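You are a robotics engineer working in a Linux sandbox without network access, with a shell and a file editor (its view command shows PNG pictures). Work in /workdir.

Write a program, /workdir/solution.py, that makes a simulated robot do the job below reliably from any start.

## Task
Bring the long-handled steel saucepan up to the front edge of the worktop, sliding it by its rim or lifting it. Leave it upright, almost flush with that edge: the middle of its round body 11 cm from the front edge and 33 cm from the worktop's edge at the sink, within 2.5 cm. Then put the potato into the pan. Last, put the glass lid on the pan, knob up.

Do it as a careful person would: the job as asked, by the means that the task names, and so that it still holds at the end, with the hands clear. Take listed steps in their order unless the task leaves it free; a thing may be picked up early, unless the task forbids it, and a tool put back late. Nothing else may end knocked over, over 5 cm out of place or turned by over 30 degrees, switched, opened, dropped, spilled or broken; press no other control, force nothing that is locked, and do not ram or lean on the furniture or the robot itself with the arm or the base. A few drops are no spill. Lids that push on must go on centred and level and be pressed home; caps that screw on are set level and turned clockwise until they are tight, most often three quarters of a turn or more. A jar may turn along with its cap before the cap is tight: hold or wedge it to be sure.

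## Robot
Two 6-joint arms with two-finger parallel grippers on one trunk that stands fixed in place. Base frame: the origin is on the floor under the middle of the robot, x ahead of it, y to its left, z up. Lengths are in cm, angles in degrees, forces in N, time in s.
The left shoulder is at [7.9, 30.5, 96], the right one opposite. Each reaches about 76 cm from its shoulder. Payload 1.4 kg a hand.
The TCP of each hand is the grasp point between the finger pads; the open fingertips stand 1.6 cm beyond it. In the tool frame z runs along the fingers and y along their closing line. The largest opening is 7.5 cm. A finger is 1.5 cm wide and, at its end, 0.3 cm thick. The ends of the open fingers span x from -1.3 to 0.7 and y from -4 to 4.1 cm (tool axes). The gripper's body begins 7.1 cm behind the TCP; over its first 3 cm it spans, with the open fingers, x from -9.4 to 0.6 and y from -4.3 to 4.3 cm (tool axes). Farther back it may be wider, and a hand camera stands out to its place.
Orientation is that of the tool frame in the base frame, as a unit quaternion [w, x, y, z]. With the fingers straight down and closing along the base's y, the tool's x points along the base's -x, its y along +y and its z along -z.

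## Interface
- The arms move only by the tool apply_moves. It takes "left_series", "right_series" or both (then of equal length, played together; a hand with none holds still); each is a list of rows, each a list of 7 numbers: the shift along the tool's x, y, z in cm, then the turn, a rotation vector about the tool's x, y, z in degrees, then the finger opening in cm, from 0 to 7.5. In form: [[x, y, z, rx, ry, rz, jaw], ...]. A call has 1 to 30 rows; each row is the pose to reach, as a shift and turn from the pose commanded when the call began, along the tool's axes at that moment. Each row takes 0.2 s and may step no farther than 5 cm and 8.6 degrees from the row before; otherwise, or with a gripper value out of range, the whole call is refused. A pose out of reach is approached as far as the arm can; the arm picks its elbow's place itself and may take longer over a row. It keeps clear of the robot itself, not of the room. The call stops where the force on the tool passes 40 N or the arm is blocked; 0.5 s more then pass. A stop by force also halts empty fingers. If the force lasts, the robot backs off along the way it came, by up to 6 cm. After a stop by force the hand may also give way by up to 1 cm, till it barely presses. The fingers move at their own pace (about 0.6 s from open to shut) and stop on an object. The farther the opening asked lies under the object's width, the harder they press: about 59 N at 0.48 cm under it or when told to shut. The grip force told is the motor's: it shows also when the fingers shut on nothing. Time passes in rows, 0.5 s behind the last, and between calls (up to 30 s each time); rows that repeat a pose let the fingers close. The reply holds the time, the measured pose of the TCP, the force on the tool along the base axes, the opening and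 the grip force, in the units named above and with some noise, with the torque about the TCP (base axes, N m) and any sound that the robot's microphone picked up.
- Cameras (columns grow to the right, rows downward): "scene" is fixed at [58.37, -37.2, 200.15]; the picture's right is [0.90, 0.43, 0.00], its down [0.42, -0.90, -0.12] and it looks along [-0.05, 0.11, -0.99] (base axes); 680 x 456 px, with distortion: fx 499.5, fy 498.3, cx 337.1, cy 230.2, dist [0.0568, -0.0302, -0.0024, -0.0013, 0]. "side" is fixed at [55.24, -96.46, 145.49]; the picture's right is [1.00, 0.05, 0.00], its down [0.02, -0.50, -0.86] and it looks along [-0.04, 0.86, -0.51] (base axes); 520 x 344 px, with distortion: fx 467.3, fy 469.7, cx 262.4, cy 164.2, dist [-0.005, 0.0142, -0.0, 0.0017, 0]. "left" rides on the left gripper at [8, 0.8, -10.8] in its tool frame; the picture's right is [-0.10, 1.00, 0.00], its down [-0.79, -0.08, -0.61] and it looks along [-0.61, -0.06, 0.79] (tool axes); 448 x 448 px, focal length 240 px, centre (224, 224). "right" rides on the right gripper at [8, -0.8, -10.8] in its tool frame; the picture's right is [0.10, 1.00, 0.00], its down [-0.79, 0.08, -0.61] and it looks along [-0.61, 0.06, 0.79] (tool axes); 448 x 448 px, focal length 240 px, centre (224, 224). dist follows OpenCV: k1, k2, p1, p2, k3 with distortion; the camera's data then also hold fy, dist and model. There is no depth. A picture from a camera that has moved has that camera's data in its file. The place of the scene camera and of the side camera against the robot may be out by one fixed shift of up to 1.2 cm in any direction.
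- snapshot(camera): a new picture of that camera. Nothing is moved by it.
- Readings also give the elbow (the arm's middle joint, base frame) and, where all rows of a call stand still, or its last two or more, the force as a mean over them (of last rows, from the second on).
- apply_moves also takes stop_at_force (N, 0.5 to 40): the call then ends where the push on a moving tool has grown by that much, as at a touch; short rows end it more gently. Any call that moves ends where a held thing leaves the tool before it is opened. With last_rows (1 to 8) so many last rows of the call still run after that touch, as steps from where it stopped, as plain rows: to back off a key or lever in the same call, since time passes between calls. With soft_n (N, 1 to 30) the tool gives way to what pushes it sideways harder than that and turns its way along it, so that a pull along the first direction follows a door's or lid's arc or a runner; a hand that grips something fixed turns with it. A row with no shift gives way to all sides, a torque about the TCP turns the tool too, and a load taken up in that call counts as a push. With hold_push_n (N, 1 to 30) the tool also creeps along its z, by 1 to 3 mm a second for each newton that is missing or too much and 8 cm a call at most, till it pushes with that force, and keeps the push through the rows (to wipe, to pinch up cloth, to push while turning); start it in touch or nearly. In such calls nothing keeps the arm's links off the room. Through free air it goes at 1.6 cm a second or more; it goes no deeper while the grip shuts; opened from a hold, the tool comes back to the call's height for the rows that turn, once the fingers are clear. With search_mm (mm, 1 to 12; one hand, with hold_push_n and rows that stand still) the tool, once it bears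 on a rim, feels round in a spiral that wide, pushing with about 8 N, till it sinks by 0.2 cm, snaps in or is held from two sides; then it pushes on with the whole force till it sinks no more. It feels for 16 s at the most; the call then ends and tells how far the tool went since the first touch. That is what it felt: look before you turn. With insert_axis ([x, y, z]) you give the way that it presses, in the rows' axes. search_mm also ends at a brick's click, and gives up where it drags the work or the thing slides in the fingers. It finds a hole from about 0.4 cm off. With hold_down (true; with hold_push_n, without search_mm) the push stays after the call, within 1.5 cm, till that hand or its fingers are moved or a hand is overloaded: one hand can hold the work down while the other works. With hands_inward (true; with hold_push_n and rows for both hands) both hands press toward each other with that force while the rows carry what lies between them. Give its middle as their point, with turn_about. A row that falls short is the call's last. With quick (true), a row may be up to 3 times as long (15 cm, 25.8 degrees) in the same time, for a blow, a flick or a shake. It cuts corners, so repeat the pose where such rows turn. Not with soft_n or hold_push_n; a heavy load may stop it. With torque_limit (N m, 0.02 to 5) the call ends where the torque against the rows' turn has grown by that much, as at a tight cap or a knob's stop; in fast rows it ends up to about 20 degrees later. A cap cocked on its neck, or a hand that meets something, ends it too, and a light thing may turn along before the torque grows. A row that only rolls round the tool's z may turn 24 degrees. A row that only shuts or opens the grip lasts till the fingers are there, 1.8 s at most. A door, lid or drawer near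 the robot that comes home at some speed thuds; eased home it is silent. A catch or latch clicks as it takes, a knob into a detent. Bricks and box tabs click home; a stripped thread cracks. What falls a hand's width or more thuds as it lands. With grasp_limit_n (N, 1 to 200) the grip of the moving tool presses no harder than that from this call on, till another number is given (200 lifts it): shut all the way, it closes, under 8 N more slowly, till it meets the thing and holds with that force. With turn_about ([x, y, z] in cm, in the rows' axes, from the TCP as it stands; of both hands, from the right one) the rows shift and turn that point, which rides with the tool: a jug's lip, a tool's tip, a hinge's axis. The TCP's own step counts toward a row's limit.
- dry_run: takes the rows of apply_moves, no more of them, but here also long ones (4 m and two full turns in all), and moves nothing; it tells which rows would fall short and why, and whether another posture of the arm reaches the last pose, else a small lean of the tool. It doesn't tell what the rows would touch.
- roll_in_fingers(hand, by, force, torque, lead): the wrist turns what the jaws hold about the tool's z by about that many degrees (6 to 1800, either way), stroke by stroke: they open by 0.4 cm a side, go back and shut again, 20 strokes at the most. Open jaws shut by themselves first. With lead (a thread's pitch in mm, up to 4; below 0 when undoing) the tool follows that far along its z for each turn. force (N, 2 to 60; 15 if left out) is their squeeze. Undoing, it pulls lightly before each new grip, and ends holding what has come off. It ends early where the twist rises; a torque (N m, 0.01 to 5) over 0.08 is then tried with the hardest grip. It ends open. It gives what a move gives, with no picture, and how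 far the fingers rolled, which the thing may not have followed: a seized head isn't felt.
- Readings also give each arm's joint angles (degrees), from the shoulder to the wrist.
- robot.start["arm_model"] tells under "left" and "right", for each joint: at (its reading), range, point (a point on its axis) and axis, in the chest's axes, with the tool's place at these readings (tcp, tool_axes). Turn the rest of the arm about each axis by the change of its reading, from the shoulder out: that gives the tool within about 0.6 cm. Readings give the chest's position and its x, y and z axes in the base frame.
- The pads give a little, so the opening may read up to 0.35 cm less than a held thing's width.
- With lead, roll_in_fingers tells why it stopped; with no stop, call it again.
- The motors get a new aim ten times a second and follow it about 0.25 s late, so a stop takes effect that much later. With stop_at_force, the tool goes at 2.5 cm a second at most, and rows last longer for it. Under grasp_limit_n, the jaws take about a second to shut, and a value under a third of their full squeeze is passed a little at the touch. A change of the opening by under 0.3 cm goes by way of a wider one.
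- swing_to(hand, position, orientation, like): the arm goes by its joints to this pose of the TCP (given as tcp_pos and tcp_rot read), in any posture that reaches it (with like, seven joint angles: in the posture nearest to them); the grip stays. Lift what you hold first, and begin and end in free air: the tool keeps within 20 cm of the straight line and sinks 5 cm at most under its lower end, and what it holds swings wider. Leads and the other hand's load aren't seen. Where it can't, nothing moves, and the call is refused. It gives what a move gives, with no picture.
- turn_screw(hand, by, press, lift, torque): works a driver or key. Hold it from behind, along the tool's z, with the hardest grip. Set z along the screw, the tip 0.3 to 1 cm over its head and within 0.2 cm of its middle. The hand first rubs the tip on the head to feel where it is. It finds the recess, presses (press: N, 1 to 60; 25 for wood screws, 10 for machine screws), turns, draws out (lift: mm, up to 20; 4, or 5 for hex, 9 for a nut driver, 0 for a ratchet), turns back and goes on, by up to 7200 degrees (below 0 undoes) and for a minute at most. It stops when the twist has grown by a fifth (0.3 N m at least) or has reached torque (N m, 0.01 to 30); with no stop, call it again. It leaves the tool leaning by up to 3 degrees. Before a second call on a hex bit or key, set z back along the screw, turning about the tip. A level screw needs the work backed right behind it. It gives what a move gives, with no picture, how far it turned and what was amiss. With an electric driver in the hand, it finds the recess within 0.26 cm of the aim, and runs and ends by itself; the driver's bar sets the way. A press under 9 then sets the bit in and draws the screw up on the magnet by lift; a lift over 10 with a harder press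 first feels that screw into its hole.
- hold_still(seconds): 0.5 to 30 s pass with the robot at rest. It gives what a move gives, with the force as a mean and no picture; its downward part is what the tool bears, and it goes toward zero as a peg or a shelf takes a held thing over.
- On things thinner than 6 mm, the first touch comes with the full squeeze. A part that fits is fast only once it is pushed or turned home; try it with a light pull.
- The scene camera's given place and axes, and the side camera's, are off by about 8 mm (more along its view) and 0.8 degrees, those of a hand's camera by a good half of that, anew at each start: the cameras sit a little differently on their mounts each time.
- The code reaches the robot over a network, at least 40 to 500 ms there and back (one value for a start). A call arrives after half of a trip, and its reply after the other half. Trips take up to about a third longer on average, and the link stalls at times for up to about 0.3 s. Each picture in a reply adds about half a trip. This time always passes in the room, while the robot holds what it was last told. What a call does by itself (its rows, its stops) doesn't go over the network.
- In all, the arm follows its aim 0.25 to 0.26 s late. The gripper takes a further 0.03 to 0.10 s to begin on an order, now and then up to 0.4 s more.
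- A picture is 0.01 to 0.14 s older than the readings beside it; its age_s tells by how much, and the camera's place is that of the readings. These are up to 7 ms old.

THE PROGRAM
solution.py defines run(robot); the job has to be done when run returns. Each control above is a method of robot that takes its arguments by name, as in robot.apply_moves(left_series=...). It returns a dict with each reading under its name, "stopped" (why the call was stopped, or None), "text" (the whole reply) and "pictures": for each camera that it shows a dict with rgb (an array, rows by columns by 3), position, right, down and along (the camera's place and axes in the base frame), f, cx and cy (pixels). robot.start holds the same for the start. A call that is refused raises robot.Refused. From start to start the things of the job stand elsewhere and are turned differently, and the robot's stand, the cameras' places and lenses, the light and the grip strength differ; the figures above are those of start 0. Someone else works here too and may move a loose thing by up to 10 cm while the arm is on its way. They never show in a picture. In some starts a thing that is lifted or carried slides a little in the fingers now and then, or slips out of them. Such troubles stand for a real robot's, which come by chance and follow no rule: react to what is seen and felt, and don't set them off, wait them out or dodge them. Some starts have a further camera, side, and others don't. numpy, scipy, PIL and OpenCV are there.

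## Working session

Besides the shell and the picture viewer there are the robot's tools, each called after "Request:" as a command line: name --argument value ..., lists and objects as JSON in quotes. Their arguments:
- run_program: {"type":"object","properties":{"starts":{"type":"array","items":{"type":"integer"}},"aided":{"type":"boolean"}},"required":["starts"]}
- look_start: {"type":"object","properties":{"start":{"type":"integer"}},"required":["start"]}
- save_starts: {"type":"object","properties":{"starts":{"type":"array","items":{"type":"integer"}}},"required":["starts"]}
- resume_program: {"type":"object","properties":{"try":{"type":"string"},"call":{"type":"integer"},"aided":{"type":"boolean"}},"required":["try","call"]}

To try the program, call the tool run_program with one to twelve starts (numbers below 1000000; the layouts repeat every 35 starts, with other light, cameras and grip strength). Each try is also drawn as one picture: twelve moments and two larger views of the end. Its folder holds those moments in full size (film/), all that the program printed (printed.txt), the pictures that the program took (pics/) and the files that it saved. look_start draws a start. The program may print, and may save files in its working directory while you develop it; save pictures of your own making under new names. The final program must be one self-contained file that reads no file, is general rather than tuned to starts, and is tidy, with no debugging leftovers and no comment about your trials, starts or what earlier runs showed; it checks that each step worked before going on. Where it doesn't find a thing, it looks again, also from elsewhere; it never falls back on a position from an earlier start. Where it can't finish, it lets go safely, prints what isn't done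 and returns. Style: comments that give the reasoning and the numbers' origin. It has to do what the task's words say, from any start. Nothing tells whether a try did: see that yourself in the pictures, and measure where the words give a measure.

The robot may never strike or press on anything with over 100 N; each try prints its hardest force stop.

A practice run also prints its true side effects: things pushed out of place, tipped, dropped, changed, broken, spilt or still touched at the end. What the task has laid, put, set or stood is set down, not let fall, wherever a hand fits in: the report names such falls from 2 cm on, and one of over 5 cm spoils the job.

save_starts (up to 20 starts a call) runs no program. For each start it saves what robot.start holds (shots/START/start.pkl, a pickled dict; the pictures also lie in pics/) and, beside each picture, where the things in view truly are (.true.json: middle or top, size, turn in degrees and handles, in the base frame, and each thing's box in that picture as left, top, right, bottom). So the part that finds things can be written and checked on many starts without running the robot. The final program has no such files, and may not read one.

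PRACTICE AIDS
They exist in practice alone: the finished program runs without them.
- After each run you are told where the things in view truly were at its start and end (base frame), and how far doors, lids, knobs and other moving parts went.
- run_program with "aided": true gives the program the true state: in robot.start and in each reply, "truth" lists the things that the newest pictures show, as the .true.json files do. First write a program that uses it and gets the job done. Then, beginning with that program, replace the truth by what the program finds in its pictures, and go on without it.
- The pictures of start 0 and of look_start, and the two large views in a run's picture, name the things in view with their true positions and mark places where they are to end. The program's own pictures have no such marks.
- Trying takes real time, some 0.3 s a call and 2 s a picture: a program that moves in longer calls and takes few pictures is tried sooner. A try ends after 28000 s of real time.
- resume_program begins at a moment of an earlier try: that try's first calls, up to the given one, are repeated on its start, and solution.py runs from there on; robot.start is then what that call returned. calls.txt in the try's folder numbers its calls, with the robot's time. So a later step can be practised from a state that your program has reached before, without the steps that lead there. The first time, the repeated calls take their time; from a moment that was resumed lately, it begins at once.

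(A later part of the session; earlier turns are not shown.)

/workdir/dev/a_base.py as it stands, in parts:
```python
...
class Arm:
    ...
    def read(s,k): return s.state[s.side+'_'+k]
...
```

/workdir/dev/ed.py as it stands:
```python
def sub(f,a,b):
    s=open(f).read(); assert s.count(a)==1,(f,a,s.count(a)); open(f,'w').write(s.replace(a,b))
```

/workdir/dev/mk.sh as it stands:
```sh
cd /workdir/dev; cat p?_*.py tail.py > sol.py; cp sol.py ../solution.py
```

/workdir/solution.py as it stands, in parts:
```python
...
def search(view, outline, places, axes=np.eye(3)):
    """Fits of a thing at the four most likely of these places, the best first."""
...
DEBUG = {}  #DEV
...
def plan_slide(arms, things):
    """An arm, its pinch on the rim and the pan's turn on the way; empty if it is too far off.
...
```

```bash
cd /workdir/dev; cat p4_job.py
```

```text
# ---------------------------------------------------------------- the job

class Job:
    def __init__(self, robot):
        self.robot = robot
        self.arms = [Arm(robot, "left"), Arm(robot, "right")]
        self.corner = None          # of the worktop, with its heading, as the scene camera has it
        self.seen = None            # the things, as the scene camera has them
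        self.shift = np.zeros(3)    # from there to where the hands find them
        self.leeway = 4.5           # the most that shift is believed to be
        self.slides = 0
        self.brought = set()        # what was carried toward the pan, and so may be in or on it
        self.seated = False         # the lid was seen to lie level in the pan's rim

    @property
    def things(self):
        """The things, where the hands find them."""
        names = "goal", "pan", "potato", "lid"
        return self.seen._replace(**{name: getattr(self.seen, name) + self.shift for name in names})

    def on_worktop(self, places):
        """From distances to the front edge and to the sink, and heights over the worktop."""
        corner, heading = self.corner
        return corner + places @ turn(UP * heading).T

    def arm_nearest(self, point):
        return min(self.arms, key=lambda arm: apart(arm.base, point))

    # Looking

    def views(self, found):
        """Ever more views: each with the places it can judge, and its shift against the scene's."""
        stretch = grid(np.arange(2, 52, 0.8), np.arange(0, 80, 0.8))    # from the sink to the rack
        for _ in range(2):
            view = View(self.robot.snapshot(camera="scene")["pictures"]["scene"])
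            self.corner = self.corner or find_corner(view)
            if DEBUG.get("blind"): continue  #DEV
            if self.corner:
                yield view, self.on_worktop(stretch), 0
        if not self.corner:    # no other camera has enough of both edges in view
            raise Setback("the worktop's edges are not to be seen")

        # The hands look round. Their misread tilt spoils what they see beyond 42 cm.
        places = self.on_worktop(stretch) + self.shift
        for reach, arm in itertools.product((27, 42), self.arms):
            for heading in (-35, 0, 35):
                spot = at(arm.base + reach * unit(heading), TOP + 24)
                if apart(places, spot).min() < 20:
                    arm.travel(spot, tool(heading, 25))
                    view = arm.look()
                    yield view, places[apart(places, view.eye) < 42], self.shift
            arm.park()
        if "pan" in found:    # its wall may have hidden the potato
            pan = found["pan"] + self.shift
            arm = self.arm_nearest(pan)
            arm.travel(at(pan - 6 * unit(arm.toward(pan)), RIM_Z + 6), tool(arm.toward(pan), 10))
            yield arm.look(), around(at(pan, TOP), 5), self.shift

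    def survey(self):
        """Find all things afresh. What one view doesn't show is looked for in the next."""
        found = {}
        for view, places, shift in self.views(found):
            pan, lid = find_pan_and_lid(view, places, "lid" in self.brought)
            potato = find_potato(view, places + POTATO[2] / 2 * UP)
            note("  view", pan and (levelled(view, pan)[0], round(pan.score, 2)), lid and (levelled(view, lid)[0], round(lid.score, 2)), potato)  #DEV
            if pan and "pan" not in found:
                found.update(pan=at(levelled(view, pan)[0] - shift, RIM_Z), handle=find_handle(view, pan))
            if lid and "lid" not in found:
                foot = levelled(view, lid)[0] - shift
                found["lid"] = at(foot, TOP)
                if pan and apart(lid.point, pan.point) < PAN_R + 3:
                    # It lies on the pan. The potato was seen in there; now the knob hides it.
                    found.update(lid=at(foot, RIM_Z - SEAT_DEPTH), potato_heading=0,
                                 potato=at(found["pan"], self.seen.potato[2]))
            if potato and "potato" not in found:
                found.update(potato=potato[0] - shift, potato_heading=potato[1])
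            if "potato" not in self.brought and "potato" in found and "pan" in found:
                if apart(found["potato"], found["pan"]) < PAN_R:
                    del found["potato"]    # the steel mirrors the wooden floor
            missing = [name for name in ("pan", "potato", "lid") if name not in found]
            if not missing:
                break
        else:
            raise Setback(f"the {' and the '.join(missing)} can't be found")
        self.seen = Things(self.on_worktop(np.array([FROM_FRONT, FROM_SINK, 0])), **found)
        if not self.seen.covered:
            self.seated = False
            self.brought = {"potato"} if self.seen.filled else set()
        if self.seated:    # the lid then tells the pan's place better than the rim it hides
            self.seen = self.seen._replace(pan=at(self.seen.lid, RIM_Z))
        self.shift = self.shift / 2    # it may hold a move that a thing made between two looks
        note("SURVEY", *self.seen, "pan off", self.seen.pan - self.seen.goal)  #DEV

    def sight(self, view, name, outline, guess=None, least=0.25):
        """Find the pan or the lid in a hand's picture: its place, and the hand's error."""
        found = locate(view, outline, guess or Fit(getattr(self.things, name)), 7, least)
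        if found is None:
            raise Setback(f"the {name} is not where it was")
        point, error = levelled(view, found)
        self.confirm(name, point)
        return point, error

    def confirm(self, name, point):
        """Take a hand camera's word for a thing's place, as far as the cameras can disagree."""
        shift = at(point - getattr(self.seen, name), 0)
        note("  confirm", name, point, "shift", shift)  #DEV
        if max(length(shift), length(shift - self.shift)) > self.leeway:
            self.leeway += 1    # if it keeps happening, the cameras do disagree that much
            raise Setback(f"the {name} has been moved")
        self.shift = shift

    # The pan

    def slide_pan(self):
        plan = plan_slide(self.arms, self.things)
        arm = plan[0] if plan else self.arm_nearest(self.things.pan)
        heading = arm.toward(self.things.pan)
        arm.travel(at(self.things.pan, TRAVEL_Z) - 12 * unit(heading), tool(heading, 35))
        rim, error = self.sight(arm.look(), "pan", pan_outline)
        things = self.things
        plan = plan_slide([arm], things)
        if not plan:
            self.draw_pan(arm, rim)
            return
        _, point, axes, swing = plan
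        note("  slide plan", arm.side, point, "heading", bearing(axes[:, 2]), "tilt", angle_between(axes[:, 2], -UP), "swing", swing, "way", things.goal - things.pan)  #DEV
        point, axes = point + (rim[2] - RIM_Z) * UP, error.T @ axes

        # A last look before going down, from 5 cm over the rim; only part of it is in view.
        arm.jaw = 5.5
        arm.travel(point + at(-4 * axes[:, 2], max(5.5, 7 - (axes @ CAMERA)[2])), axes)
        view = arm.look()
        again = locate(view, pan_outline, expected(view, rim, error), least=0.14)
        if again is None or apart(levelled(view, again)[0], rim) > 2.5:
            raise Setback("the pan is not where it was")

        # The wall with its flare is 0.5 to 1.1 cm thick; a harder pinch on it tips the pan.
        if not arm.reach_in(point, axes, 1.2) or not 0.15 < arm.grip(30) < 2:
            raise Setback("the fingers missed the pan's rim")
        point, axes = arm.point, arm.axes
        for part in (0.5, 1):
            target, turned, _ = slid(things, point, axes, swing, part)
            arm.move(target, turned, 1.2)
        if apart(arm.point, target) > 0.6:
            arm.move(target, turned)
        arm.release(4.5)
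        self.slides += 1

    def draw_pan(self, arm, rim):
        """Bring a pan that is too far off to pinch a little nearer, by its near rim."""
        point, axes, pull = plan_draw(arm, self.things)
        note("  draw plan", arm.side, point, "heading", bearing(axes[:, 2]), "tilt", angle_between(axes[:, 2], -UP))  #DEV
        point = point + (rim[2] - RIM_Z) * UP
        arm.jaw = 4
        arm.travel(point + 3 * UP, axes)
        arm.reach_in(point - 0.3 * UP, axes, 1)    # so that the fingers bear lightly on it
        arm.look()  #DEV
        arm.move(arm.point + pull, axes, 0.7)
        arm.look()  #DEV
        arm.move(arm.point + 3 * UP, axes, 1)

    # The potato

    def pick_potato(self, into_pan):
        """Grip it across its width, looking again at each stage of the approach."""
        arm, axes, *_ = plan_potato(self.arms, self.things, into_pan)
        point = self.things.potato
        arm.travel(at(point - 5 * axes[:, 2], RIM_Z + 5), axes)
        for back in (5.5, 2.8, 0):
            view = arm.look()
            found = find_potato(view, around(point, 3 + back / 2))
            note("  potato", found, DEBUG["contrast"], DEBUG["area"])  #DEV
            show(view, None, None)  #DEV
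            if found is None or apart(found[0], point) > 1.5 + back:
                raise Setback("the potato is not where it was")
            point = found[0]
            if back > 5:
                self.confirm("potato", point)
                _, axes, *put = plan_potato([arm], self.things, into_pan)
                note("  potato plan", arm.side, "heading", bearing(-axes[:, 0]), "tilt", angle_between(axes[:, 2], -UP), "lean", np.degrees(axes[2, 1]))  #DEV
            if back:
                arm.settle(point - back * axes[:, 2], axes, 2)
        if not arm.reach_in(point, axes, 0.8) or not 4.8 < arm.grip(40) < 7.3:
            raise Setback("the fingers missed the potato")
        arm.load = Load("potato", POTATO[0] / 2, 3.5, arm.point, arm.axes)
        return arm, *put

    def put_potato(self):
        arm, offset, axes = self.pick_potato(True)
        self.brought.add("potato")
        grip = arm.load
        high = RIM_Z + 6    # it hangs at most 4.5 cm under the TCP
        arm.settle(at(grip.point, high), arm.leaned(at(grip.point, high), grip.axes), 2, within=1)
        over = at(self.things.pan + offset, high) - 3 * unit(arm.toward(self.things.pan))
        arm.settle(over, arm.leaned(over, axes), 2, within=0.5)
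        rim, error = self.sight(arm.look(), "pan", pan_outline, least=0.2)

        # Down to the pan's floor, so that it is set there and doesn't fall.
        turned = axes @ grip.axes.T @ turn(UP * self.seen.potato_heading)
        height = half_height(turned) + grip.point[2] - self.seen.potato[2]
        point = rim + offset + (FLOOR_Z - RIM_Z + height) * UP
        way = [(p, arm.leaned(p, error.T @ axes)) for p in (at(point, high - 1), point + 4 * UP, point)]
        for pose in way:
            arm.move(*pose, 1.2)
        if arm.point[2] > point[2] + 0.3:
            arm.move(*way[-1])
        if length(arm.point - point) > 2:
            raise Setback("the potato does not get down into the pan")
        arm.look()  #DEV
        arm.release()
        for pose in way[1::-1]:
            arm.move(*pose, 1.5)

    # The lid

    def pick_lid(self, onto_pan):
        """Grip the knob's head (4 cm wide) square to the lid, also if that lies askew."""
        arm, axes, _ = plan_lid(self.arms, self.things, onto_pan)
        lid = self.things.lid
        arm.travel(at(lid - 6 * unit(bearing(axes[:, 2])), max(RIM_Z + 4, lid[2] + 10)), axes)
        lid, error = self.sight(arm.look(), "lid", lid_outline)
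        _, axes, put_axes = plan_lid([arm], self.things, onto_pan)
        note("  lid plan", arm.side, "heading", bearing(axes[:, 2]), bearing(put_axes[:, 2]), "tilt", angle_between(axes[:, 2], -UP))  #DEV
        knob = lid + KNOB_H * UP
        arm.settle(knob - 2 * unit(bearing(axes[:, 2])) + 2.5 * UP, error.T @ axes, 2, within=0.5)
        found = Fit(knob - KNOB_H * error[2], error.T)
        for _ in range(3):
            found = locate(arm.look(), lid_outline, found)
            if found is None or length(found.point + KNOB_H * found.axes[:, 2] - knob) > 2:
                raise Setback("the lid is not where it was")
            knob = found.point + KNOB_H * found.axes[:, 2]
            if length(knob - arm.point) < 0.3:
                break
            arm.move(knob, found.axes @ axes, 1)
        self.seated = False
        if not 3.3 < arm.grip(200) < 4.5:    # the hardest grip, or the lid swings on its knob
            raise Setback("the fingers missed the lid's knob")
        arm.load = Load("lid", LID_R, 1.5, arm.point + (TOP - self.seen.lid[2]) * UP, arm.axes,
                        found.axes[:, 2] @ arm.axes)
        return arm, put_axes

    def aim_lid(self, arm, rim, error, close=False):
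        """The TCP's pose that seats the held lid, with the rim and the hand's error seen anew.

        Lid and rim come from one picture, so the errors of hand and camera cancel, as does
        any slide of the knob in the fingers. Only a misread heading stays, as level circles
        don't show it; it puts the lid up to 0.6 cm to one side. From close over the pan,
        where the lid hides most of the rim, just that is measured.
        """
        view = arm.look()
        up = arm.axes @ arm.load.axis
        lid = locate(view, lid_outline, Fit(arm.point - KNOB_H * up, turn_onto(UP, up)))
        if lid is None:
            raise Setback("the lid does not sit well in the fingers")
        note("  held", (lid.point + KNOB_H * lid.axes[:, 2] - arm.point) @ arm.axes, angle_between(up, lid.axes[:, 2]))  #DEV
        view.erase(lid_outline, lid)
        pan = expected(view, rim, error)
        if close:
            found, side = fit(view, pan_outline, pan.point, [0.15, 0.15, 0.05], 0.1, pan.axes), arm.axes[:, 1]
            note("  close", side @ (found.point - pan.point), float(found.score))  #DEV
            if found.score > 0.15:
                rim = rim + side * (side @ (found.point - pan.point))
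        else:
            rim, error = self.sight(view, "pan", pan_outline, pan, least=0.2)
        level = turn_onto(lid.axes[:, 2], error[2])
        seat = rim - SEAT_DEPTH * UP - error @ level @ (lid.point - arm.point)
        note("  rel", arm.point + error @ (lid.point + 2.9 * lid.axes[:, 2] - arm.point) - rim, "level", turn_vector(level), "seat", seat)  #DEV
        return seat, level @ arm.axes, rim, error

    def put_lid(self):
        arm, axes = self.pick_lid(True)
        self.brought.add("lid")
        grip, things, start = arm.load, self.things, arm.point
        axes = turn(UP * (bearing(axes[:, 2]) - bearing(grip.axes[:, 2]))) @ grip.axes

        # The grip has told how far the hand's height and tilt are misread: up to 3 cm and 7 degrees.
        rim, error = things.pan + (grip.point[2] - TOP - KNOB_H) * UP, turn_onto(axes @ grip.axis, UP)
        post = rim + (KNOB_H - SEAT_DEPTH) * UP + stand_off(axes)

        arm.settle(start + 2 * UP, grip.axes, 1, within=0.7)
        if not things.covered:    # come up 3 cm clear of the pan's flared rim
            start += unit(bearing(start - things.pan)) * max(0, PAN_R + LID_R + 3 - apart(start, things.pan))
        high = at(start, post[2] + 1.5)    # with room for the lid to tilt, if the hand has to lean
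        arm.settle(high, arm.leaned(high, grip.axes), 2, within=0.7)
        for _ in range(4):
            arm.settle(post, axes, 2, within=0.4)
            seat, axes, rim, error = self.aim_lid(arm, rim, error)
            post = seat + stand_off(axes)
            if length(turn_vector(axes @ arm.axes.T)) < 2 and length(post - arm.point) < 1:
                break
        viewpoint = arm.point, arm.axes
        arm.settle(seat + 2 * UP, axes, 1.5, within=0.3)
        seat, axes, *_ = self.aim_lid(arm, rim, error, close=True)

        # The rim's flare centres the lid from 0.4 cm off; the last step presses it home.
        arm.settle(seat + 1.8 * UP, axes, 1.5, within=0.15)
        for height in (0.6, -0.1, -0.3):
            arm.move(seat + height * UP, axes, 0.5)
        arm.look()  #DEV
        arm.release()

        # A lid caught on the rim lies 4 degrees askew, 0.8 cm aside and 0.3 cm high. Seen from
        # the same spot as the pan, these three signs add up to 3, and to about 1 at most otherwise.
        arm.settle(*viewpoint, 1.5, within=0.4)
        view = arm.look()
        home = expected(view, rim - SEAT_DEPTH * UP, error)
        lid = locate(view, lid_outline, home)
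        note("SEATED", lid and (angle_between(lid.axes[:, 2], home.axes[:, 2]), lid.point - home.point))  #DEV
        if lid is None or (angle_between(lid.axes[:, 2], home.axes[:, 2]) / 4 + apart(lid.point, home.point) / 0.8
                           + (lid.point - home.point)[2] / 0.3) > 1.7:
            raise Setback("the lid does not lie level in the rim")
        self.seated = True

    # Making room, and getting out of trouble

    def set_aside(self, arm):
        """Set the load down at the nearest free place that is off the pan's way.

        The worktop is bare for 26 cm from its front edge and 77 cm from the sink.
        """
        load, things = arm.load, self.things
        other, room = (things.lid, LID_R) if load.name == "potato" else (things.potato, POTATO[0] / 2)
        edge = load.radius + 2
        places = grid(np.arange(edge, 26.5 - load.radius), np.arange(edge, 77 - load.radius))
        places = self.on_worktop(places + (load.point[2] - TOP) * UP) + self.shift
        free = ~things.in_pans_way(places, load.radius + 3.5) & (apart(places, other) > edge + room)
        for place in sorted(places[free], key=lambda place: apart(place, load.point)):
            axes = turn(UP * (arm.toward(place) - arm.toward(load.point))) @ load.axes
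            if arm.slack(place + UP, axes) > 2 and clearance(place, axes, OPEN, things, load.name) > 1:
                break
        else:
            place, axes = load.point, load.axes
        blocked = (to_segment(things.pan[:2], arm.point[:2], place[:2]) < PAN_R + load.radius
                   or any(clearance(p + 2 * UP, axes, OPEN, things, load.name) < 0
                          for p in np.linspace(at(arm.point, place[2]), place, 8)))
        z = place[2] + (RIM_Z - TOP + 2.5 if blocked else 2)
        for p, r in ((at(arm.point, max(z, arm.point[2])), arm.axes), (at(place, z), axes)):
            arm.settle(p, arm.leaned(p, r), 1.5, within=0.7)
        for _ in range(2):
            arm.move(place - 0.1 * UP, axes, 1)
        arm.look()  #DEV
        arm.release()
        arm.move(arm.point - 3 * axes[:, 2] + UP, step=1.5)

    def move_lid_aside(self):
        self.set_aside(self.pick_lid(False)[0])

    def move_potato_aside(self):
        self.set_aside(self.pick_potato(False)[0])

    def clear_hands(self):
        for arm in self.arms:
            if arm.load:
                self.set_aside(arm)
            elif arm.jaw == 0:
                arm.release(min(arm.width + 4, OPEN))
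            arm.park()

    # Deciding

    def pan_placed(self):
        """The task allows 2.5 cm and the look is good to 0.5; ask for less while it comes cheap."""
        allowed = 1 + 0.2 * self.slides + 0.4 * self.seen.filled + 0.3 * self.seated
        return apart(self.seen.pan, self.seen.goal) < min(allowed, 2)

    def next_step(self):
        seen = self.seen
        if not self.pan_placed() or (not seen.filled and seen.potato_to_handle() < 6 and self.slides < 4):
            if seen.in_pans_way(seen.lid, LID_R + 1):
                return self.move_lid_aside
            if not seen.filled and seen.in_pans_way(seen.potato, POTATO[0] / 2):
                return self.move_potato_aside
            return self.slide_pan
        if not seen.filled:
            return self.put_potato
        return None if self.seated else self.put_lid

    def give_up(self):
        undone = [text for done, text in (
            (self.seen and self.pan_placed(), "the pan is not at the front edge"),
            (self.seen and self.seen.filled, "the potato is not in the pan"),
            (self.seated, "the lid is not on the pan")) if not done]
        for _ in range(3):
            try:
                self.clear_hands()
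                break
            except (Setback, self.robot.Refused) as trouble:
                print("While letting go:", trouble)
        print("Not done:", "; ".join(undone) or "the last look could not confirm the result")


def run(robot):
    job = Job(robot)
    for rounds_left in range(15, -1, -1):    # three steps, and ample room to mend them
        try:
            job.clear_hands()
            job.survey()
            job.clear_hands()
            step = job.next_step()
            if step is None:
                print("Done: the pan stands at the front edge, with the potato in it and the lid on.")
                return
            note("STEP", step.__name__)  #DEV
            if rounds_left:
                step()
        except (Setback, robot.Refused) as trouble:
            print("Looking again:", trouble)
            note("SETBACK", trouble)  #DEV
    job.give_up()
```

```bash
cd /workdir/dev; cat tail.py; ls /workdir /workdir/runs | tail -50
```

```text
# ---- development harness
import pickle
np.set_printoptions(precision=2, suppress=True, linewidth=250)
_LOG = []; _OUT = []; _N = [0]
def note(*a):
    _OUT.append(" ".join(("%.2f" % x) if isinstance(x, float) else str(x) for x in a).replace("np.float64", "").replace("array", ""))
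def show(view, outline, f):
    if outline is None: a = view.project(DEBUG["border"])
    else:
        M = outline((view.eye - f.point) @ f.axes); a = view.project(M[:, :3] @ f.axes.T + f.point)
    for e in _LOG[::-1]:
        if "pic" in e: e.setdefault("marks", []).append(a); break
class _Proxy:
    def __init__(s, robot): s.r = robot; s.start = robot.start; s.Refused = robot.Refused; s.st = {k: v for k, v in robot.start.items() if k not in ("pictures", "truth")}; _LOG.append(dict(st=s.st))
    def apply_moves(s, **kw):
        rep = s.r.apply_moves(**kw); _N[0] += 1; s.st = {k: v for k, v in rep.items() if k not in ("pictures", "truth")}; _LOG.append(dict(st=s.st)); return s.st
    def snapshot(s, camera):
        rep = s.r.snapshot(camera=camera); _N[0] += 1; T = {t["name"]: t for t in rep.get("truth", [])}
        _LOG.append(dict(cam=camera, pic=rep["pictures"][camera], T=T, st=s.st, n=_N[0])); out = []
        for k, n in (("saucepan", "pan"), ("potato", "pot"), ("saucepan lid", "lid")):
            if k in T: out += [n, np.array(T[k]["centre"]) - (8.3 * unit(T[k]["yaw"]) if n == "pan" else 0), "y%d t%d" % (T[k]["yaw"], T[k]["tilt"])]
        note("#%d" % _N[0], camera, "t", s.st["time"], *out); return {"pictures": rep["pictures"]}
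_run = run
def run(robot):
    try: _run(_Proxy(robot))
    finally:
        open("notes.txt", "w").write("\n".join(_OUT) + "\n"); pickle.dump(_LOG, open("log.pkl", "wb"))
008_start114
008_start119
008_start132
011_start108
011_start109
011_start111
011_start113
011_start114
011_start115
011_start116
011_start117
011_start118
011_start119
011_start120
011_start121
012_start108
012_start114
012_start122
012_start123
012_start124
012_start125
012_start126
012_start127
012_start128
012_start129
012_start130
012_start131
013_start124
013_start133
013_start134
013_start135
013_start136
013_start137
013_start138
013_start139
013_start148
013_start153
013_start158
013_start161
014_start140
014_start143
014_start149
015_start140
015_start143
015_start147
015_start154
016_start140
016_start143
016_start147
016_start154
```

```bash
cd /workdir/dev; cat > final.py <<'EOF'
import glob, re, sys
out = []
for f in sorted(glob.glob('/workdir/dev/p?_*.py')):
    for line in open(f).read().split('\n'):
        if line.endswith('#DEV>'):
            line = line[4:-len('#DEV>')].rstrip()
        elif line.endswith('#DEV'):
            continue
        out.append(line)
text = re.sub(r'\n{4,}', '\n\n\n', '\n'.join(out)).rstrip('\n') + '\n'
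assert not re.search(r'DEV|DEBUG|\bnote\(|\bshow\(', text)
compile(text, 'solution.py', 'exec')
open('/workdir/solution.py', 'w').write(text)
print(len(text.split('\n')), 'lines; longest', max(map(len, text.split('\n'))))
EOF
python3 final.py; cd /workdir; python3 -c "import solution"; awk 'length>110 {print FILENAME": "FNR": "length}' solution.py; rm -rf __pycache__
```

```text
1163 lines; longest 117
solution.py: 636: 114
solution.py: 725: 117
solution.py: 732: 117
solution.py: 734: 112
solution.py: 1065: 114
```

Request:
run_program --starts '[300,301,302,303]'

```text
start 300: the program ran to its end; ended at 216 s after 130 calls; force stops 0; side effects: none; picture: runs/017_start300/film.png
truly, at the start (base frame, cm): saucepan middle [67.9, -18.3, 94.9], turned -90.0 degrees; long worktop top [47.0, 42.0, 90.0], turned -90.0 degrees; potato middle [47.5, -26.3, 92.6], turned 64.0 degrees; saucepan lid middle [48.2, 23.7, 92.9], turned -169.0 degrees; dishwasher start button middle [35.4, -23.6, 79.1], slid to -0.0 (shut 0.0, open 0.2); bottle brush middle [63.5, 30.0, 93.2], turned -92.0 degrees; cutlery drawer middle [53.2, 60.5, 72.7], slid to 0.0 (shut 0.0, open 46.0); dish brush middle [70.5, 27.0, 92.0], turned -86.0 degrees
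truly, at the end (base frame, cm): saucepan middle [49.3, -6.2, 94.9], turned -47.0 degrees; long worktop top [47.0, 42.0, 90.0], turned -90.0 degrees; potato middle [43.6, -0.4, 93.1], turned 45.0 degrees; saucepan lid middle [43.7, 0.0, 101.5], turned 163.0 degrees
truly, parts that move: dishwasher start button slides from 0 (shut) to 2 (open) mm: -0 at the start, -0 to -0 on the way, -0 at the end; cutlery drawer slides from 0 (shut) to 460 (open) mm: 0 at the start, 0 to 0 on the way, 0 at the end; dishwasher program dial turns from 0 (shut) to 240 (open) degrees: 0 at the start, 0 to 0 on the way, 0 at the end; dishwasher power button slides from 0 (shut) to 2 (open) mm: -0 at the start, -0 to -0 on the way, -0 at the end
Looking again: the pan has been moved
Done: the pan stands at the front edge, with the potato in it and the lid on.

start 301: the program ran to its end; ended at 169 s after 119 calls; force stops 0; side effects: none; picture: runs/017_start301/film.png
truly, at the start (base frame, cm): saucepan middle [68.9, -11.8, 94.9], turned -90.0 degrees; long worktop top [52.0, 47.0, 90.0], turned -90.0 degrees; potato middle [49.4, -22.6, 92.6], turned 178.0 degrees; saucepan lid middle [53.0, 22.7, 92.9], turned 78.0 degrees; dishwasher start button middle [40.4, -18.5, 79.1], slid to -0.0 (shut 0.0, open 0.2); dishwasher power button middle [40.4, 15.1, 79.1], slid to -0.0 (shut 0.0, open 0.2); dishwasher program dial middle [39.5, 9.3, 79.7], turned to 0.0 degrees (shut 0.0, open 240.0); bottle brush middle [68.5, 35.0, 93.2], turned -92.0 degrees
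truly, at the end (base frame, cm): saucepan middle [52.2, -2.2, 94.9], turned -61.0 degrees; long worktop top [52.0, 47.0, 90.0], turned -90.0 degrees; potato middle [48.6, 5.7, 93.1], turned -137.0 degrees; saucepan lid middle [48.1, 5.1, 101.5], turned 52.0 degrees
truly, parts that move: dishwasher start button slides from 0 (shut) to 2 (open) mm: -0 at the start, -0 to -0 on the way, -0 at the end; dishwasher power button slides from 0 (shut) to 2 (open) mm: -0 at the start, -0 to -0 on the way, -0 at the end; dishwasher program dial turns from 0 (shut) to 240 (open) degrees: 0 at the start, 0 to 0 on the way, 0 at the end
Looking again: the lid slipped out of the fingers
Done: the pan stands at the front edge, with the potato in it and the lid on.

start 302: the program ran to its end; ended at 194 s after 113 calls; force stops 0; side effects: none; picture: runs/017_start302/film.png
truly, at the start (base frame, cm): saucepan middle [68.9, -26.6, 94.9], turned -90.0 degrees; long worktop top [47.0, 27.0, 90.0], turned -90.0 degrees; potato middle [52.8, -43.4, 92.6], turned 2.0 degrees; saucepan lid middle [48.5, 3.2, 92.9], turned 81.0 degrees; dishwasher start button middle [35.4, -38.6, 79.1], slid to -0.0 (shut 0.0, open 0.2); dishwasher program dial middle [34.5, -10.8, 79.7], turned to 0.0 degrees (shut 0.0, open 240.0); cutlery drawer middle [53.2, 45.5, 72.7], slid to 0.0 (shut 0.0, open 46.0); bottle brush middle [63.5, 15.0, 93.2], turned -92.0 degrees
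truly, at the end (base frame, cm): saucepan middle [49.0, -20.2, 94.9], turned -44.0 degrees; long worktop top [47.0, 27.0, 90.0], turned -90.0 degrees; potato middle [42.6, -14.5, 93.1], turned 25.0 degrees; saucepan lid middle [43.1, -14.3, 101.5], turned 69.0 degrees
truly, parts that move: dishwasher start button slides from 0 (shut) to 2 (open) mm: -0 at the start, -0 to -0 on the way, -0 at the end; dishwasher program dial turns from 0 (shut) to 240 (open) degrees: 0 at the start, 0 to 0 on the way, 0 at the end; cutlery drawer slides from 0 (shut) to 460 (open) mm: 0 at the start, 0 to 0 on the way, 0 at the end
Looking again: the lid is not where it was
Done: the pan stands at the front edge, with the potato in it and the lid on.

start 303: the program ran to its end; ended at 162 s after 100 calls; force stops 0; side effects: none; picture: runs/017_start303/film.png
truly, at the start (base frame, cm): saucepan middle [68.7, -34.3, 94.9], turned -90.0 degrees; long worktop top [47.0, 22.0, 90.0], turned -90.0 degrees; potato middle [38.7, -46.9, 92.6], turned -125.0 degrees; saucepan lid middle [49.0, 5.4, 92.9], turned -3.0 degrees; dishwasher start button middle [35.4, -43.5, 79.1], slid to -0.0 (shut 0.0, open 0.2); bottle brush middle [63.5, 10.0, 93.2], turned -92.0 degrees; dishwasher program dial middle [34.5, -15.7, 79.7], turned to 0.0 degrees (shut 0.0, open 240.0); cutlery drawer middle [53.2, 40.5, 72.7], slid to 0.0 (shut 0.0, open 46.0); dishwasher power button middle [35.4, -9.9, 79.1], slid to -0.0 (shut 0.0, open 0.2)
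truly, at the end (base frame, cm): saucepan middle [47.8, -27.4, 94.9], turned -59.0 degrees; long worktop top [47.0, 22.0, 90.0], turned -90.0 degrees; potato middle [43.3, -20.5, 93.1], turned 17.0 degrees; saucepan lid middle [43.7, -20.2, 101.6], turned -30.0 degrees
truly, parts that move: dishwasher start button slides from 0 (shut) to 2 (open) mm: -0 at the start, -0 to -0 on the way, -0 at the end; dishwasher program dial turns from 0 (shut) to 240 (open) degrees: 0 at the start, 0 to 0 on the way, 0 at the end; cutlery drawer slides from 0 (shut) to 460 (open) mm: 0 at the start, 0 to 0 on the way, 0 at the end; dishwasher power button slides from 0 (shut) to 2 (open) mm: -0 at the start, -0 to -0 on the way, -0 at the end
Done: the pan stands at the front edge, with the potato in it and the lid on.
```

```bash
cd /workdir/dev; mkdir -p bak3; cp p?_*.py tail.py bak3/; cp ../solution.py bak3/solution_run017.py
python3 - <<'EOF'
from ed import sub
sub('p4_job.py', '''        plan = plan_slide([arm], things)
        if not plan:
''', '''        plan = plan_slide([arm], things)
        if DEBUG.pop("draw", 0): plan = None  #DEV
        if not plan:
''')
EOF
sh mk.sh; echo 'DEBUG["draw"]=True' >> ../solution.py; grep -n "SURVEY\|SETBACK\|STEP\|^#.*pan" ../runs/016_start143/notes.txt | cut -c1-200 | head -30; head -5 ../runs/016_start143/calls.txt
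```

```text
7:#7 scene t 10.90 pan [ 71.5 -18.3  94.9] y-90 t0 pot [ 47.  -38.9  92.6] y122 t0 lid [53.7 21.6 92.9] y-86 t0
8:#8 scene t 10.90 pan [ 71.5 -18.3  94.9] y-90 t0 pot [ 47.  -38.9  92.6] y122 t0 lid [53.7 21.6 92.9] y-86 t0
11:#11 left t 16.20 pan [ 71.5 -18.3  94.9] y-90 t0 pot [ 47.  -38.9  92.6] y122 t0 lid [53.7 21.6 92.9] y-86 t0
17:#14 left t 21.80 pan [ 71.5 -18.3  94.9] y-90 t0 pot [ 47.  -38.9  92.6] y122 t0 lid [53.7 21.6 92.9] y-86 t0
23:#17 left t 26.90 pan [ 71.5 -18.3  94.9] y-90 t0 pot [ 47.  -38.9  92.6] y122 t0 lid [53.7 21.6 92.9] y-86 t0
30:#21 right t 33.60 pan [ 71.5 -18.3  94.9] y-90 t0 pot [ 47.  -38.9  92.6] y122 t0 lid [53.7 21.6 92.9] y-86 t0
36:#24 right t 39.20 pan [ 71.5 -18.3  94.9] y-90 t0 pot [ 47.  -38.9  92.6] y122 t0 lid [53.7 21.6 92.9] y-86 t0
40:SURVEY [51.35 -8.4  90.  ] [ 65.34 -20.44  99.4 ] -64 [ 48.47 -41.24  92.65] -63.18 [52.82 22.41 90.  ] pan off [ 13.99 -12.04   9.4 ]
42:STEP slide_pan
45:#28 right t 49.90 pan [ 71.5 -18.3  94.9] y-90 t0 pot [ 47.  -38.9  92.6] y122 t0 lid [53.7 21.6 92.9] y-86 t0
49:SETBACK the pan has been moved
51:#30 scene t 54.90 pan [ 71.5 -18.3  94.9] y-90 t0 pot [ 47.  -38.9  92.6] y122 t0 lid [53.7 21.6 92.9] y-86 t0
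52:#31 scene t 54.90 pan [ 71.5 -18.3  94.9] y-90 t0 pot [ 47.  -38.9  92.6] y122 t0 lid [53.7 21.6 92.9] y-86 t0
55:#34 left t 59.60 pan [ 71.5 -18.3  94.9] y-90 t0 pot [ 47.  -38.9  92.6] y122 t0 lid [53.7 21.6 92.9] y-86 t0
60:#37 left t 65.00 pan [ 71.5 -18.3  94.9] y-90 t0 pot [ 47.  -38.9  92.6] y122 t0 lid [53.7 21.6 92.9] y-86 t0
65:#40 left t 70.20 pan [ 71.5 -18.3  94.9] y-90 t0 pot [ 47.  -38.9  92.6] y122 t0 lid [53.7 21.6 92.9] y-86 t0
71:#44 right t 76.40 pan [ 71.5 -18.3  94.9] y-90 t0 pot [ 47.  -38.9  92.6] y122 t0 lid [53.7 21.6 92.9] y-86 t0
76:#47 right t 81.70 pan [ 71.5 -18.3  94.9] y-90 t0 pot [ 47.  -38.9  92.6] y122 t0 lid [53.7 21.6 92.9] y-86 t0
79:SURVEY [51.35 -8.4  90.  ] [ 70.81 -19.45  99.4 ] -58 [ 48.48 -41.18  92.65] -63.87 [52.84 22.42 90.  ] pan off [ 19.46 -11.05   9.4 ]
81:STEP slide_pan
84:#51 right t 92.50 pan [ 78.21 -17.61  94.9 ] y-88 t0 pot [ 47.  -38.9  92.6] y122 t0 lid [53.7 21.6 92.9] y-86 t0
87:SETBACK the pan has been moved
89:#53 scene t 97.90 pan [ 78.21 -17.61  94.9 ] y-88 t0 pot [ 47.  -38.9  92.6] y122 t0 lid [53.7 21.6 92.9] y-86 t0
90:#54 scene t 97.90 pan [ 78.21 -17.61  94.9 ] y-88 t0 pot [ 47.  -38.9  92.6] y122 t0 lid [53.7 21.6 92.9] y-86 t0
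93:#57 left t 102.60 pan [ 78.21 -17.61  94.9 ] y-88 t0 pot [ 47.  -38.9  92.6] y122 t0 lid [53.7 21.6 92.9] y-86 t0
98:#60 left t 108.10 pan [ 78.21 -17.61  94.9 ] y-88 t0 pot [ 47.  -38.9  92.6] y122 t0 lid [53.7 21.6 92.9] y-86 t0
103:#63 left t 113.50 pan [ 78.21 -17.61  94.9 ] y-88 t0 pot [ 47.  -38.9  92.6] y122 t0 lid [53.7 21.6 92.9] y-86 t0
109:#67 right t 120.00 pan [ 78.21 -17.61  94.9 ] y-88 t0 pot [ 47.  -38.9  92.6] y122 t0 lid [53.7 21.6 92.9] y-86 t0
114:#70 right t 125.30 pan [ 78.21 -17.61  94.9 ] y-88 t0 pot [ 47.  -38.9  92.6] y122 t0 lid [53.7 21.6 92.9] y-86 t0
119:#73 right t 130.80 pan [ 78.21 -17.61  94.9 ] y-88 t0 pot [ 47.  -38.9  92.6] y122 t0 lid [53.7 21.6 92.9] y-86 t0
1 1.7 s apply_moves
2 3.0 s apply_moves
3 5.4 s apply_moves
4 7.1 s apply_moves
5 8.3 s apply_moves
```

Request:
run_program --starts '[148,158]' --aided true

```text
start 148: the program ran to its end; ended at 158 s after 105 calls; force stops 0; side effects: none; picture: runs/018_start148/film.png
truly, at the start (base frame, cm): saucepan middle [72.8, -14.6, 94.9], turned -90.0 degrees; long worktop top [52.0, 47.0, 90.0], turned -90.0 degrees; potato middle [52.9, -21.7, 92.6], turned 175.0 degrees; saucepan lid middle [55.0, 28.0, 92.9], turned -90.0 degrees; dishwasher power button middle [40.4, 15.1, 79.1], slid to -0.0 (shut 0.0, open 0.2); dishwasher program dial middle [39.5, 9.3, 79.7], turned to 0.0 degrees (shut 0.0, open 240.0); bottle brush middle [68.5, 35.0, 93.2], turned -92.0 degrees
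truly, at the end (base frame, cm): saucepan middle [54.8, -0.1, 94.9], turned -45.0 degrees; potato middle [49.7, 6.7, 93.1], turned -137.0 degrees; saucepan lid middle [48.9, 5.7, 101.6], turned -113.0 degrees
truly, parts that move: dishwasher power button slides from 0 (shut) to 2 (open) mm: -0 at the start, -0 to -0 on the way, -0 at the end; dishwasher program dial turns from 0 (shut) to 240 (open) degrees: 0 at the start, 0 to 0 on the way, 0 at the end; dishwasher start button slides from 0 (shut) to 2 (open) mm: -0 at the start, -0 to -0 on the way, -0 at the end
Done: the pan stands at the front edge, with the potato in it and the lid on.

start 158: the program ran to its end; ended at 159 s after 109 calls; force stops 0; side effects: none; picture: runs/018_start158/film.png
truly, at the start (base frame, cm): saucepan middle [73.3, -28.8, 94.9], turned -90.0 degrees; long worktop top [52.0, 27.0, 90.0], turned -90.0 degrees; potato middle [51.9, -36.8, 92.6], turned -178.0 degrees; saucepan lid middle [53.9, 4.4, 92.9], turned 4.0 degrees; dishwasher program dial middle [39.5, -10.8, 79.7], turned to 0.0 degrees (shut 0.0, open 240.0); dishwasher power button middle [40.4, -5.0, 79.1], slid to -0.0 (shut 0.0, open 0.2); cutlery drawer middle [58.2, 45.5, 72.7], slid to 0.0 (shut 0.0, open 46.0); bottle brush middle [68.5, 15.0, 93.2], turned -92.0 degrees
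truly, at the end (base frame, cm): saucepan middle [56.3, -18.7, 94.9], turned -28.0 degrees; long worktop top [52.0, 27.0, 90.0], turned -90.0 degrees; potato middle [49.4, -14.7, 93.1], turned -152.0 degrees; saucepan lid middle [49.0, -14.7, 101.5], turned 3.0 degrees
truly, parts that move: dishwasher program dial turns from 0 (shut) to 240 (open) degrees: 0 at the start, 0 to 0 on the way, 0 at the end; dishwasher power button slides from 0 (shut) to 2 (open) mm: -0 at the start, -0 to -0 on the way, -0 at the end; cutlery drawer slides from 0 (shut) to 460 (open) mm: 0 at the start, 0 to 0 on the way, 0 at the end
Done: the pan stands at the front edge, with the potato in it and the lid on.
```

```bash
cd /workdir/runs; for s in 148 158; do awk '/STEP slide_pan/{n++} n==1' 018_start$s/notes.txt | cut -c1-220; echo; done; cat ../dev/pv.py
```

```text
STEP slide_pan
    r to [ 61.54  -9.72 109.  ] err [ 0.7  -1.1   1.05] [-0.04 -1.52 -1.27] lag [-0.7   1.1  -1.05] F [-11.7, -5.1, -7.2] w 7.51  
    r to [ 61.54  -9.72 109.  ] err [ 0.13  0.31 -0.13] [-0.36  0.14  0.54] lag [-0.82  0.79 -0.92] F [-2.5, -0.7, -2.2] w 7.51  
#10 right t 18.30 pan [72.8 -6.3 94.9] y-90 t0 pot [ 52.9 -21.7  92.6] y175 t0 lid [55.  28.  92.9] y-90 t0
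  fingers [ 0.71 -0.3   0.48 -0.02]
  locate pan_outline [72.78 -6.28 98.92] [1.31 1.56 0.  ] [0.57 0.58 0.59] guess [72.81 -5.61 99.4 ]
  confirm pan [73.04 -6.5  99.15] shift [ 0.23 -0.9   0.  ]
  draw plan right [66.54 -8.78 99.05] heading 19.31 tilt 52.00
    r to [ 66.54  -8.78 109.  ] err [-0.63  0.11  0.62] [-0.3   0.15  0.56] lag [-0.2   0.67 -1.54] F [-1.3, 0.2, -0.2] w 4.01  
    r to [ 66.54  -8.78 101.8 ] err [ 0.47  0.   -0.3 ] [ 0.01 -0.2   0.11] lag [-0.67  0.67 -1.24] F [-0.8, -0.2, -0.2] w 4.01  
    r to [ 66.54  -8.78 101.8 ] err [ 0.17  0.02 -1.44] [-0.39  0.93  0.  ] lag [-0.85  0.65  0.21] F [2.1, 0.7, 0.4] w 4.01  
    r to [ 66.54  -8.78 101.8 ] err [ 0.07 -0.1  -0.21] [ 0.04  0.28 -0.11] lag [-0.92  0.74  0.42] F [0.6, 1.1, -1.2] w 4.01  
    r to [66.54 -8.78 98.5 ] err [0.12 0.04 1.88] [ 0.8  -1.77 -0.11] lag [-1.05  0.7  -1.46] F [-3.0, -1.0, -0.3] w 4.01  
    r to [66.54 -8.78 98.5 ] err [0.13 0.14 0.54] [ 0.36 -0.7  -0.1 ] lag [-1.18  0.56 -1.99] F [12.1, 2.7, 4.8] w 4.01  
    r to [66.54 -8.78 98.5 ] err [0.39 0.04 0.32] [ 0.5  -0.89 -0.32] lag [-1.57  0.51 -2.31] F [-11.8, -3.7, -2.2] w 4.01  
#18 right t 26.20 pan [72.8 -6.3 94.9] y-90 t0 pot [ 52.9 -21.7  92.6] y175 t0 lid [55.  28.  92.9] y-90 t0
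    r to [ 60.32 -11.06  98.82] err [0.87 0.33 0.2 ] [ 0.7  -2.05 -0.06] lag [-2.44  0.19 -2.51] F [6.1, 2.0, 2.0] w 4.01  
#20 right t 28.90 pan [67.31 -8.01 94.9 ] y-88 t0 pot [ 52.9 -21.7  92.6] y175 t0 lid [55.  28.  92.9] y-90 t0
    r to [ 61.19 -10.73 102.02] err [-1.49 -0.48 -1.51] [-1.55  4.12  0.02] lag [-0.95  0.67 -1.  ] F [-9.6, -3.5, -3.4] w 4.01  
    r to [ 59.7  -11.21 109.  ] err [-0.36 -0.11  0.06] [ 0.02 -0.1   0.19] lag [-0.59  0.78 -1.06] F [-11.0, -3.7, -6.2] w 4.01  
    r to [ 23.21 -54.57 109.  ] err [-0.12  0.76 -0.68] [ 0.79 -0.77 -0.37] lag [-0.47  0.01 -0.38] F [-0.4, 2.9, -3.3] w 7.50  
#24 scene t 35.70 pan [66.81 -8.21 94.9 ] y-88 t0 pot [ 52.9 -21.7  92.6] y175 t0 lid [55.  28.  92.9] y-90 t0
  scores [0.44 0.24] [0.53]
  view (([66.93, -7.57, 99.4 ]), (0.44)) (([55.12, 28.82, 90.  ]), (0.53)) (([ 52.79, -20.75,  92.65]), (-8.293666486215356))
SURVEY [49.17  6.18 90.  ] [66.93 -7.57 99.4 ] -89 [ 52.79 -20.75  92.65] -8.29 [55.12 28.82 90.  ] pan off [ 17.76 -13.76   9.4 ]

STEP slide_pan
    r to [ 62.52 -22.18 109.  ] err [ 0.28 -0.83  1.15] [-0.1  -1.21 -1.11] lag [-0.28  0.83 -1.15] F [-5.2, -1.6, -3.1] w 7.50  
    r to [ 62.52 -22.18 109.  ] err [ 0.16  0.04 -0.19] [-0.07  0.18 -0.03] lag [-0.44  0.79 -0.96] F [-1.2, -1.0, 0.2] w 7.50  
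#10 right t 17.70 pan [ 73.3 -20.5  94.9] y-90 t0 pot [ 51.9 -36.8  92.6] y-178 t0 lid [53.9  4.4 92.9] y4 t0
  fingers [ 0.72  0.32 -0.09 -0.81]
  locate pan_outline [ 73.43 -20.41  98.65] [0.08 1.19 0.  ] [0.58 0.59 0.59] guess [ 74.41 -20.53  99.4 ]
  confirm pan [ 73.64 -20.42  98.87] shift [-0.76  0.11  0.  ]
  draw plan right [ 66.8  -21.39  99.  ] heading 8.07 tilt 50.00
    r to [ 66.8  -21.39 109.  ] err [-0.22 -0.04  0.3 ] [-0.21  0.22  0.3 ] lag [-0.22  0.83 -1.26] F [-9.9, -1.5, -4.5] w 4.03  
    r to [ 66.8  -21.39 101.47] err [0.3  0.06 0.05] [ 0.18 -0.81  0.09] lag [-0.52  0.76 -1.31] F [3.8, 1.1, 2.2] w 4.03  
    r to [ 66.8  -21.39  98.17] err [0.7  0.19 0.21] [ 0.42 -1.3   0.19] lag [-1.22  0.57 -1.53] F [8.5, 0.8, 4.2] w 4.03  
    r to [ 66.8  -21.39  98.17] err [0.64 0.14 0.21] [ 0.35 -1.15  0.03] lag [-1.86  0.43 -1.74] F [6.6, -0.5, 1.1] w 4.03  
    r to [ 66.8  -21.39  98.17] err [0.39 0.06 0.25] [ 0.04 -1.18 -0.11] lag [-2.25  0.37 -1.99] F [0.3, -0.1, -0.6] w 4.03  
#16 right t 24.70 pan [ 73.06 -20.5   94.9 ] y-89 t0 pot [ 51.9 -36.8  92.6] y-178 t0 lid [53.9  4.4 92.9] y4 t0
    r to [ 60.26 -22.31  98.42] err [ 0.05 -0.02  0.06] [-0.28 -0.07  0.15] lag [-2.3   0.39 -2.05] F [10.4, 0.3, 2.8] w 4.03  
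#18 right t 27.40 pan [ 66.56 -21.3   94.9 ] y-89 t0 pot [ 51.9 -36.8  92.6] y-178 t0 lid [53.9  4.4 92.9] y4 t0
    r to [ 60.31 -22.33 101.48] err [-1.45 -0.23 -2.1 ] [-0.81  4.42  0.06] lag [-0.85  0.62  0.05] F [-0.2, 0.0, -3.0] w 4.03  
    r to [ 58.86 -22.56 101.  ] err [-0.29  0.01  0.02] [-0.04  0.62 -0.  ] lag [-0.56  0.61  0.03] F [-4.5, -0.6, -3.2] w 4.03  
    r to [ 58.57 -22.55 109.  ] err [-0.26  0.    0.68] [ 0.05 -0.77  0.  ] lag [-0.3   0.61 -0.65] F [-11.9, -1.6, -7.0] w 4.03  
    r to [ 23.2  -54.58 109.  ] err [ 0.    0.4  -0.59] [ 1.08 -0.67 -0.34] lag [-0.3   0.2  -0.06] F [-0.1, 2.9, -3.8] w 7.50  
#23 scene t 34.50 pan [ 66.11 -21.31  94.9 ] y-88 t0 pot [ 51.9 -36.8  92.6] y-178 t0 lid [53.9  4.4 92.9] y4 t0
  scores [0.42 0.36] [0.51]
  view (([ 66.99, -21.37,  99.4 ]), (0.42)) (([54.86,  4.51, 90.  ]), (0.51)) (([ 52.39, -37.02,  92.65]), (-4.769649361590847))
SURVEY [ 49.82 -15.04  90.  ] [ 66.99 -21.37  99.4 ] -89 [ 52.39 -37.02  92.65] -4.77 [54.86  4.51 90.  ] pan off [17.18 -6.33  9.4 ]

# usage: pv.py cols size run:n,n run:n ...
from common import *
import sys
ims=[]
for a in sys.argv[3:]:
    r,ns=a.split(':'); L=pickle.load(open(f'/workdir/runs/{r}/log.pkl','rb'))
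    for n in ns.split(','):
        e=[e for e in L if e.get('n')==int(n)][0]; k=int(sys.argv[2])/e['pic']['rgb'].shape[1]
        im=cv2.resize(np.ascontiguousarray(e['pic']['rgb'][:,:,::-1]),None,fx=k,fy=k,interpolation=cv2.INTER_CUBIC)
        for m,c in zip(e.get('marks',[]),[(0,0,255),(0,255,0),(255,0,0)]): dots(im,np.c_[m.real+.5,m.imag+.5],c,k)
        cv2.putText(im,r[9:]+' #'+n,(5,im.shape[0]-8),0,.6,(0,255,255),2); ims.append(im)
sheet(ims,int(sys.argv[1]),'/workdir/dev/v1.png')
```

```bash
cd /workdir/dev; sh mk.sh; sed -n 50,56p ../runs/016_start143/calls.txt
```

```text
50 92.5 s apply_moves
51 92.7 s snapshot
52 97.9 s apply_moves
53 98.0 s snapshot
54 98.2 s snapshot
55 101.8 s apply_moves
56 102.6 s apply_moves
```

Request:
resume_program --try "016_start143" --call 52 --aided true

```text
start 143: the program ran to its end; ended at 245 s after 93 calls; force stops 0; side effects: none; picture: runs/019_start143/film.png
truly, at the start (base frame, cm): saucepan middle [71.5, -26.6, 94.9], turned -90.0 degrees; long worktop top [52.0, 32.0, 90.0], turned -90.0 degrees; potato middle [47.0, -38.9, 92.6], turned 122.0 degrees; saucepan lid middle [53.7, 21.6, 92.9], turned -86.0 degrees; dishwasher start button middle [40.4, -33.5, 79.1], slid to -0.0 (shut 0.0, open 0.2); dishwasher program dial middle [39.5, -5.7, 79.7], turned to 0.0 degrees (shut 0.0, open 240.0); dishwasher power button middle [40.4, 0.0, 79.1], slid to -0.0 (shut 0.0, open 0.2); cutlery drawer middle [58.2, 50.5, 72.7], slid to 0.0 (shut 0.0, open 46.0); bottle brush middle [68.5, 20.0, 93.2], turned -92.0 degrees
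truly, at the end (base frame, cm): saucepan middle [53.2, -18.0, 94.9], turned -63.0 degrees; long worktop top [52.0, 32.0, 90.0], turned -90.0 degrees; potato middle [48.7, -10.9, 93.1], turned -152.0 degrees; saucepan lid middle [49.5, -10.7, 101.6], turned -118.0 degrees
truly, parts that move: dishwasher start button slides from 0 (shut) to 2 (open) mm: -0 at the start, -0 to -0 on the way, -0 at the end; dishwasher program dial turns from 0 (shut) to 240 (open) degrees: 0 at the start, 0 to 0 on the way, 0 at the end; dishwasher power button slides from 0 (shut) to 2 (open) mm: -0 at the start, -0 to -0 on the way, -0 at the end; cutlery drawer slides from 0 (shut) to 460 (open) mm: 0 at the start, 0 to 0 on the way, 0 at the end
Done: the pan stands at the front edge, with the potato in it and the lid on.
```

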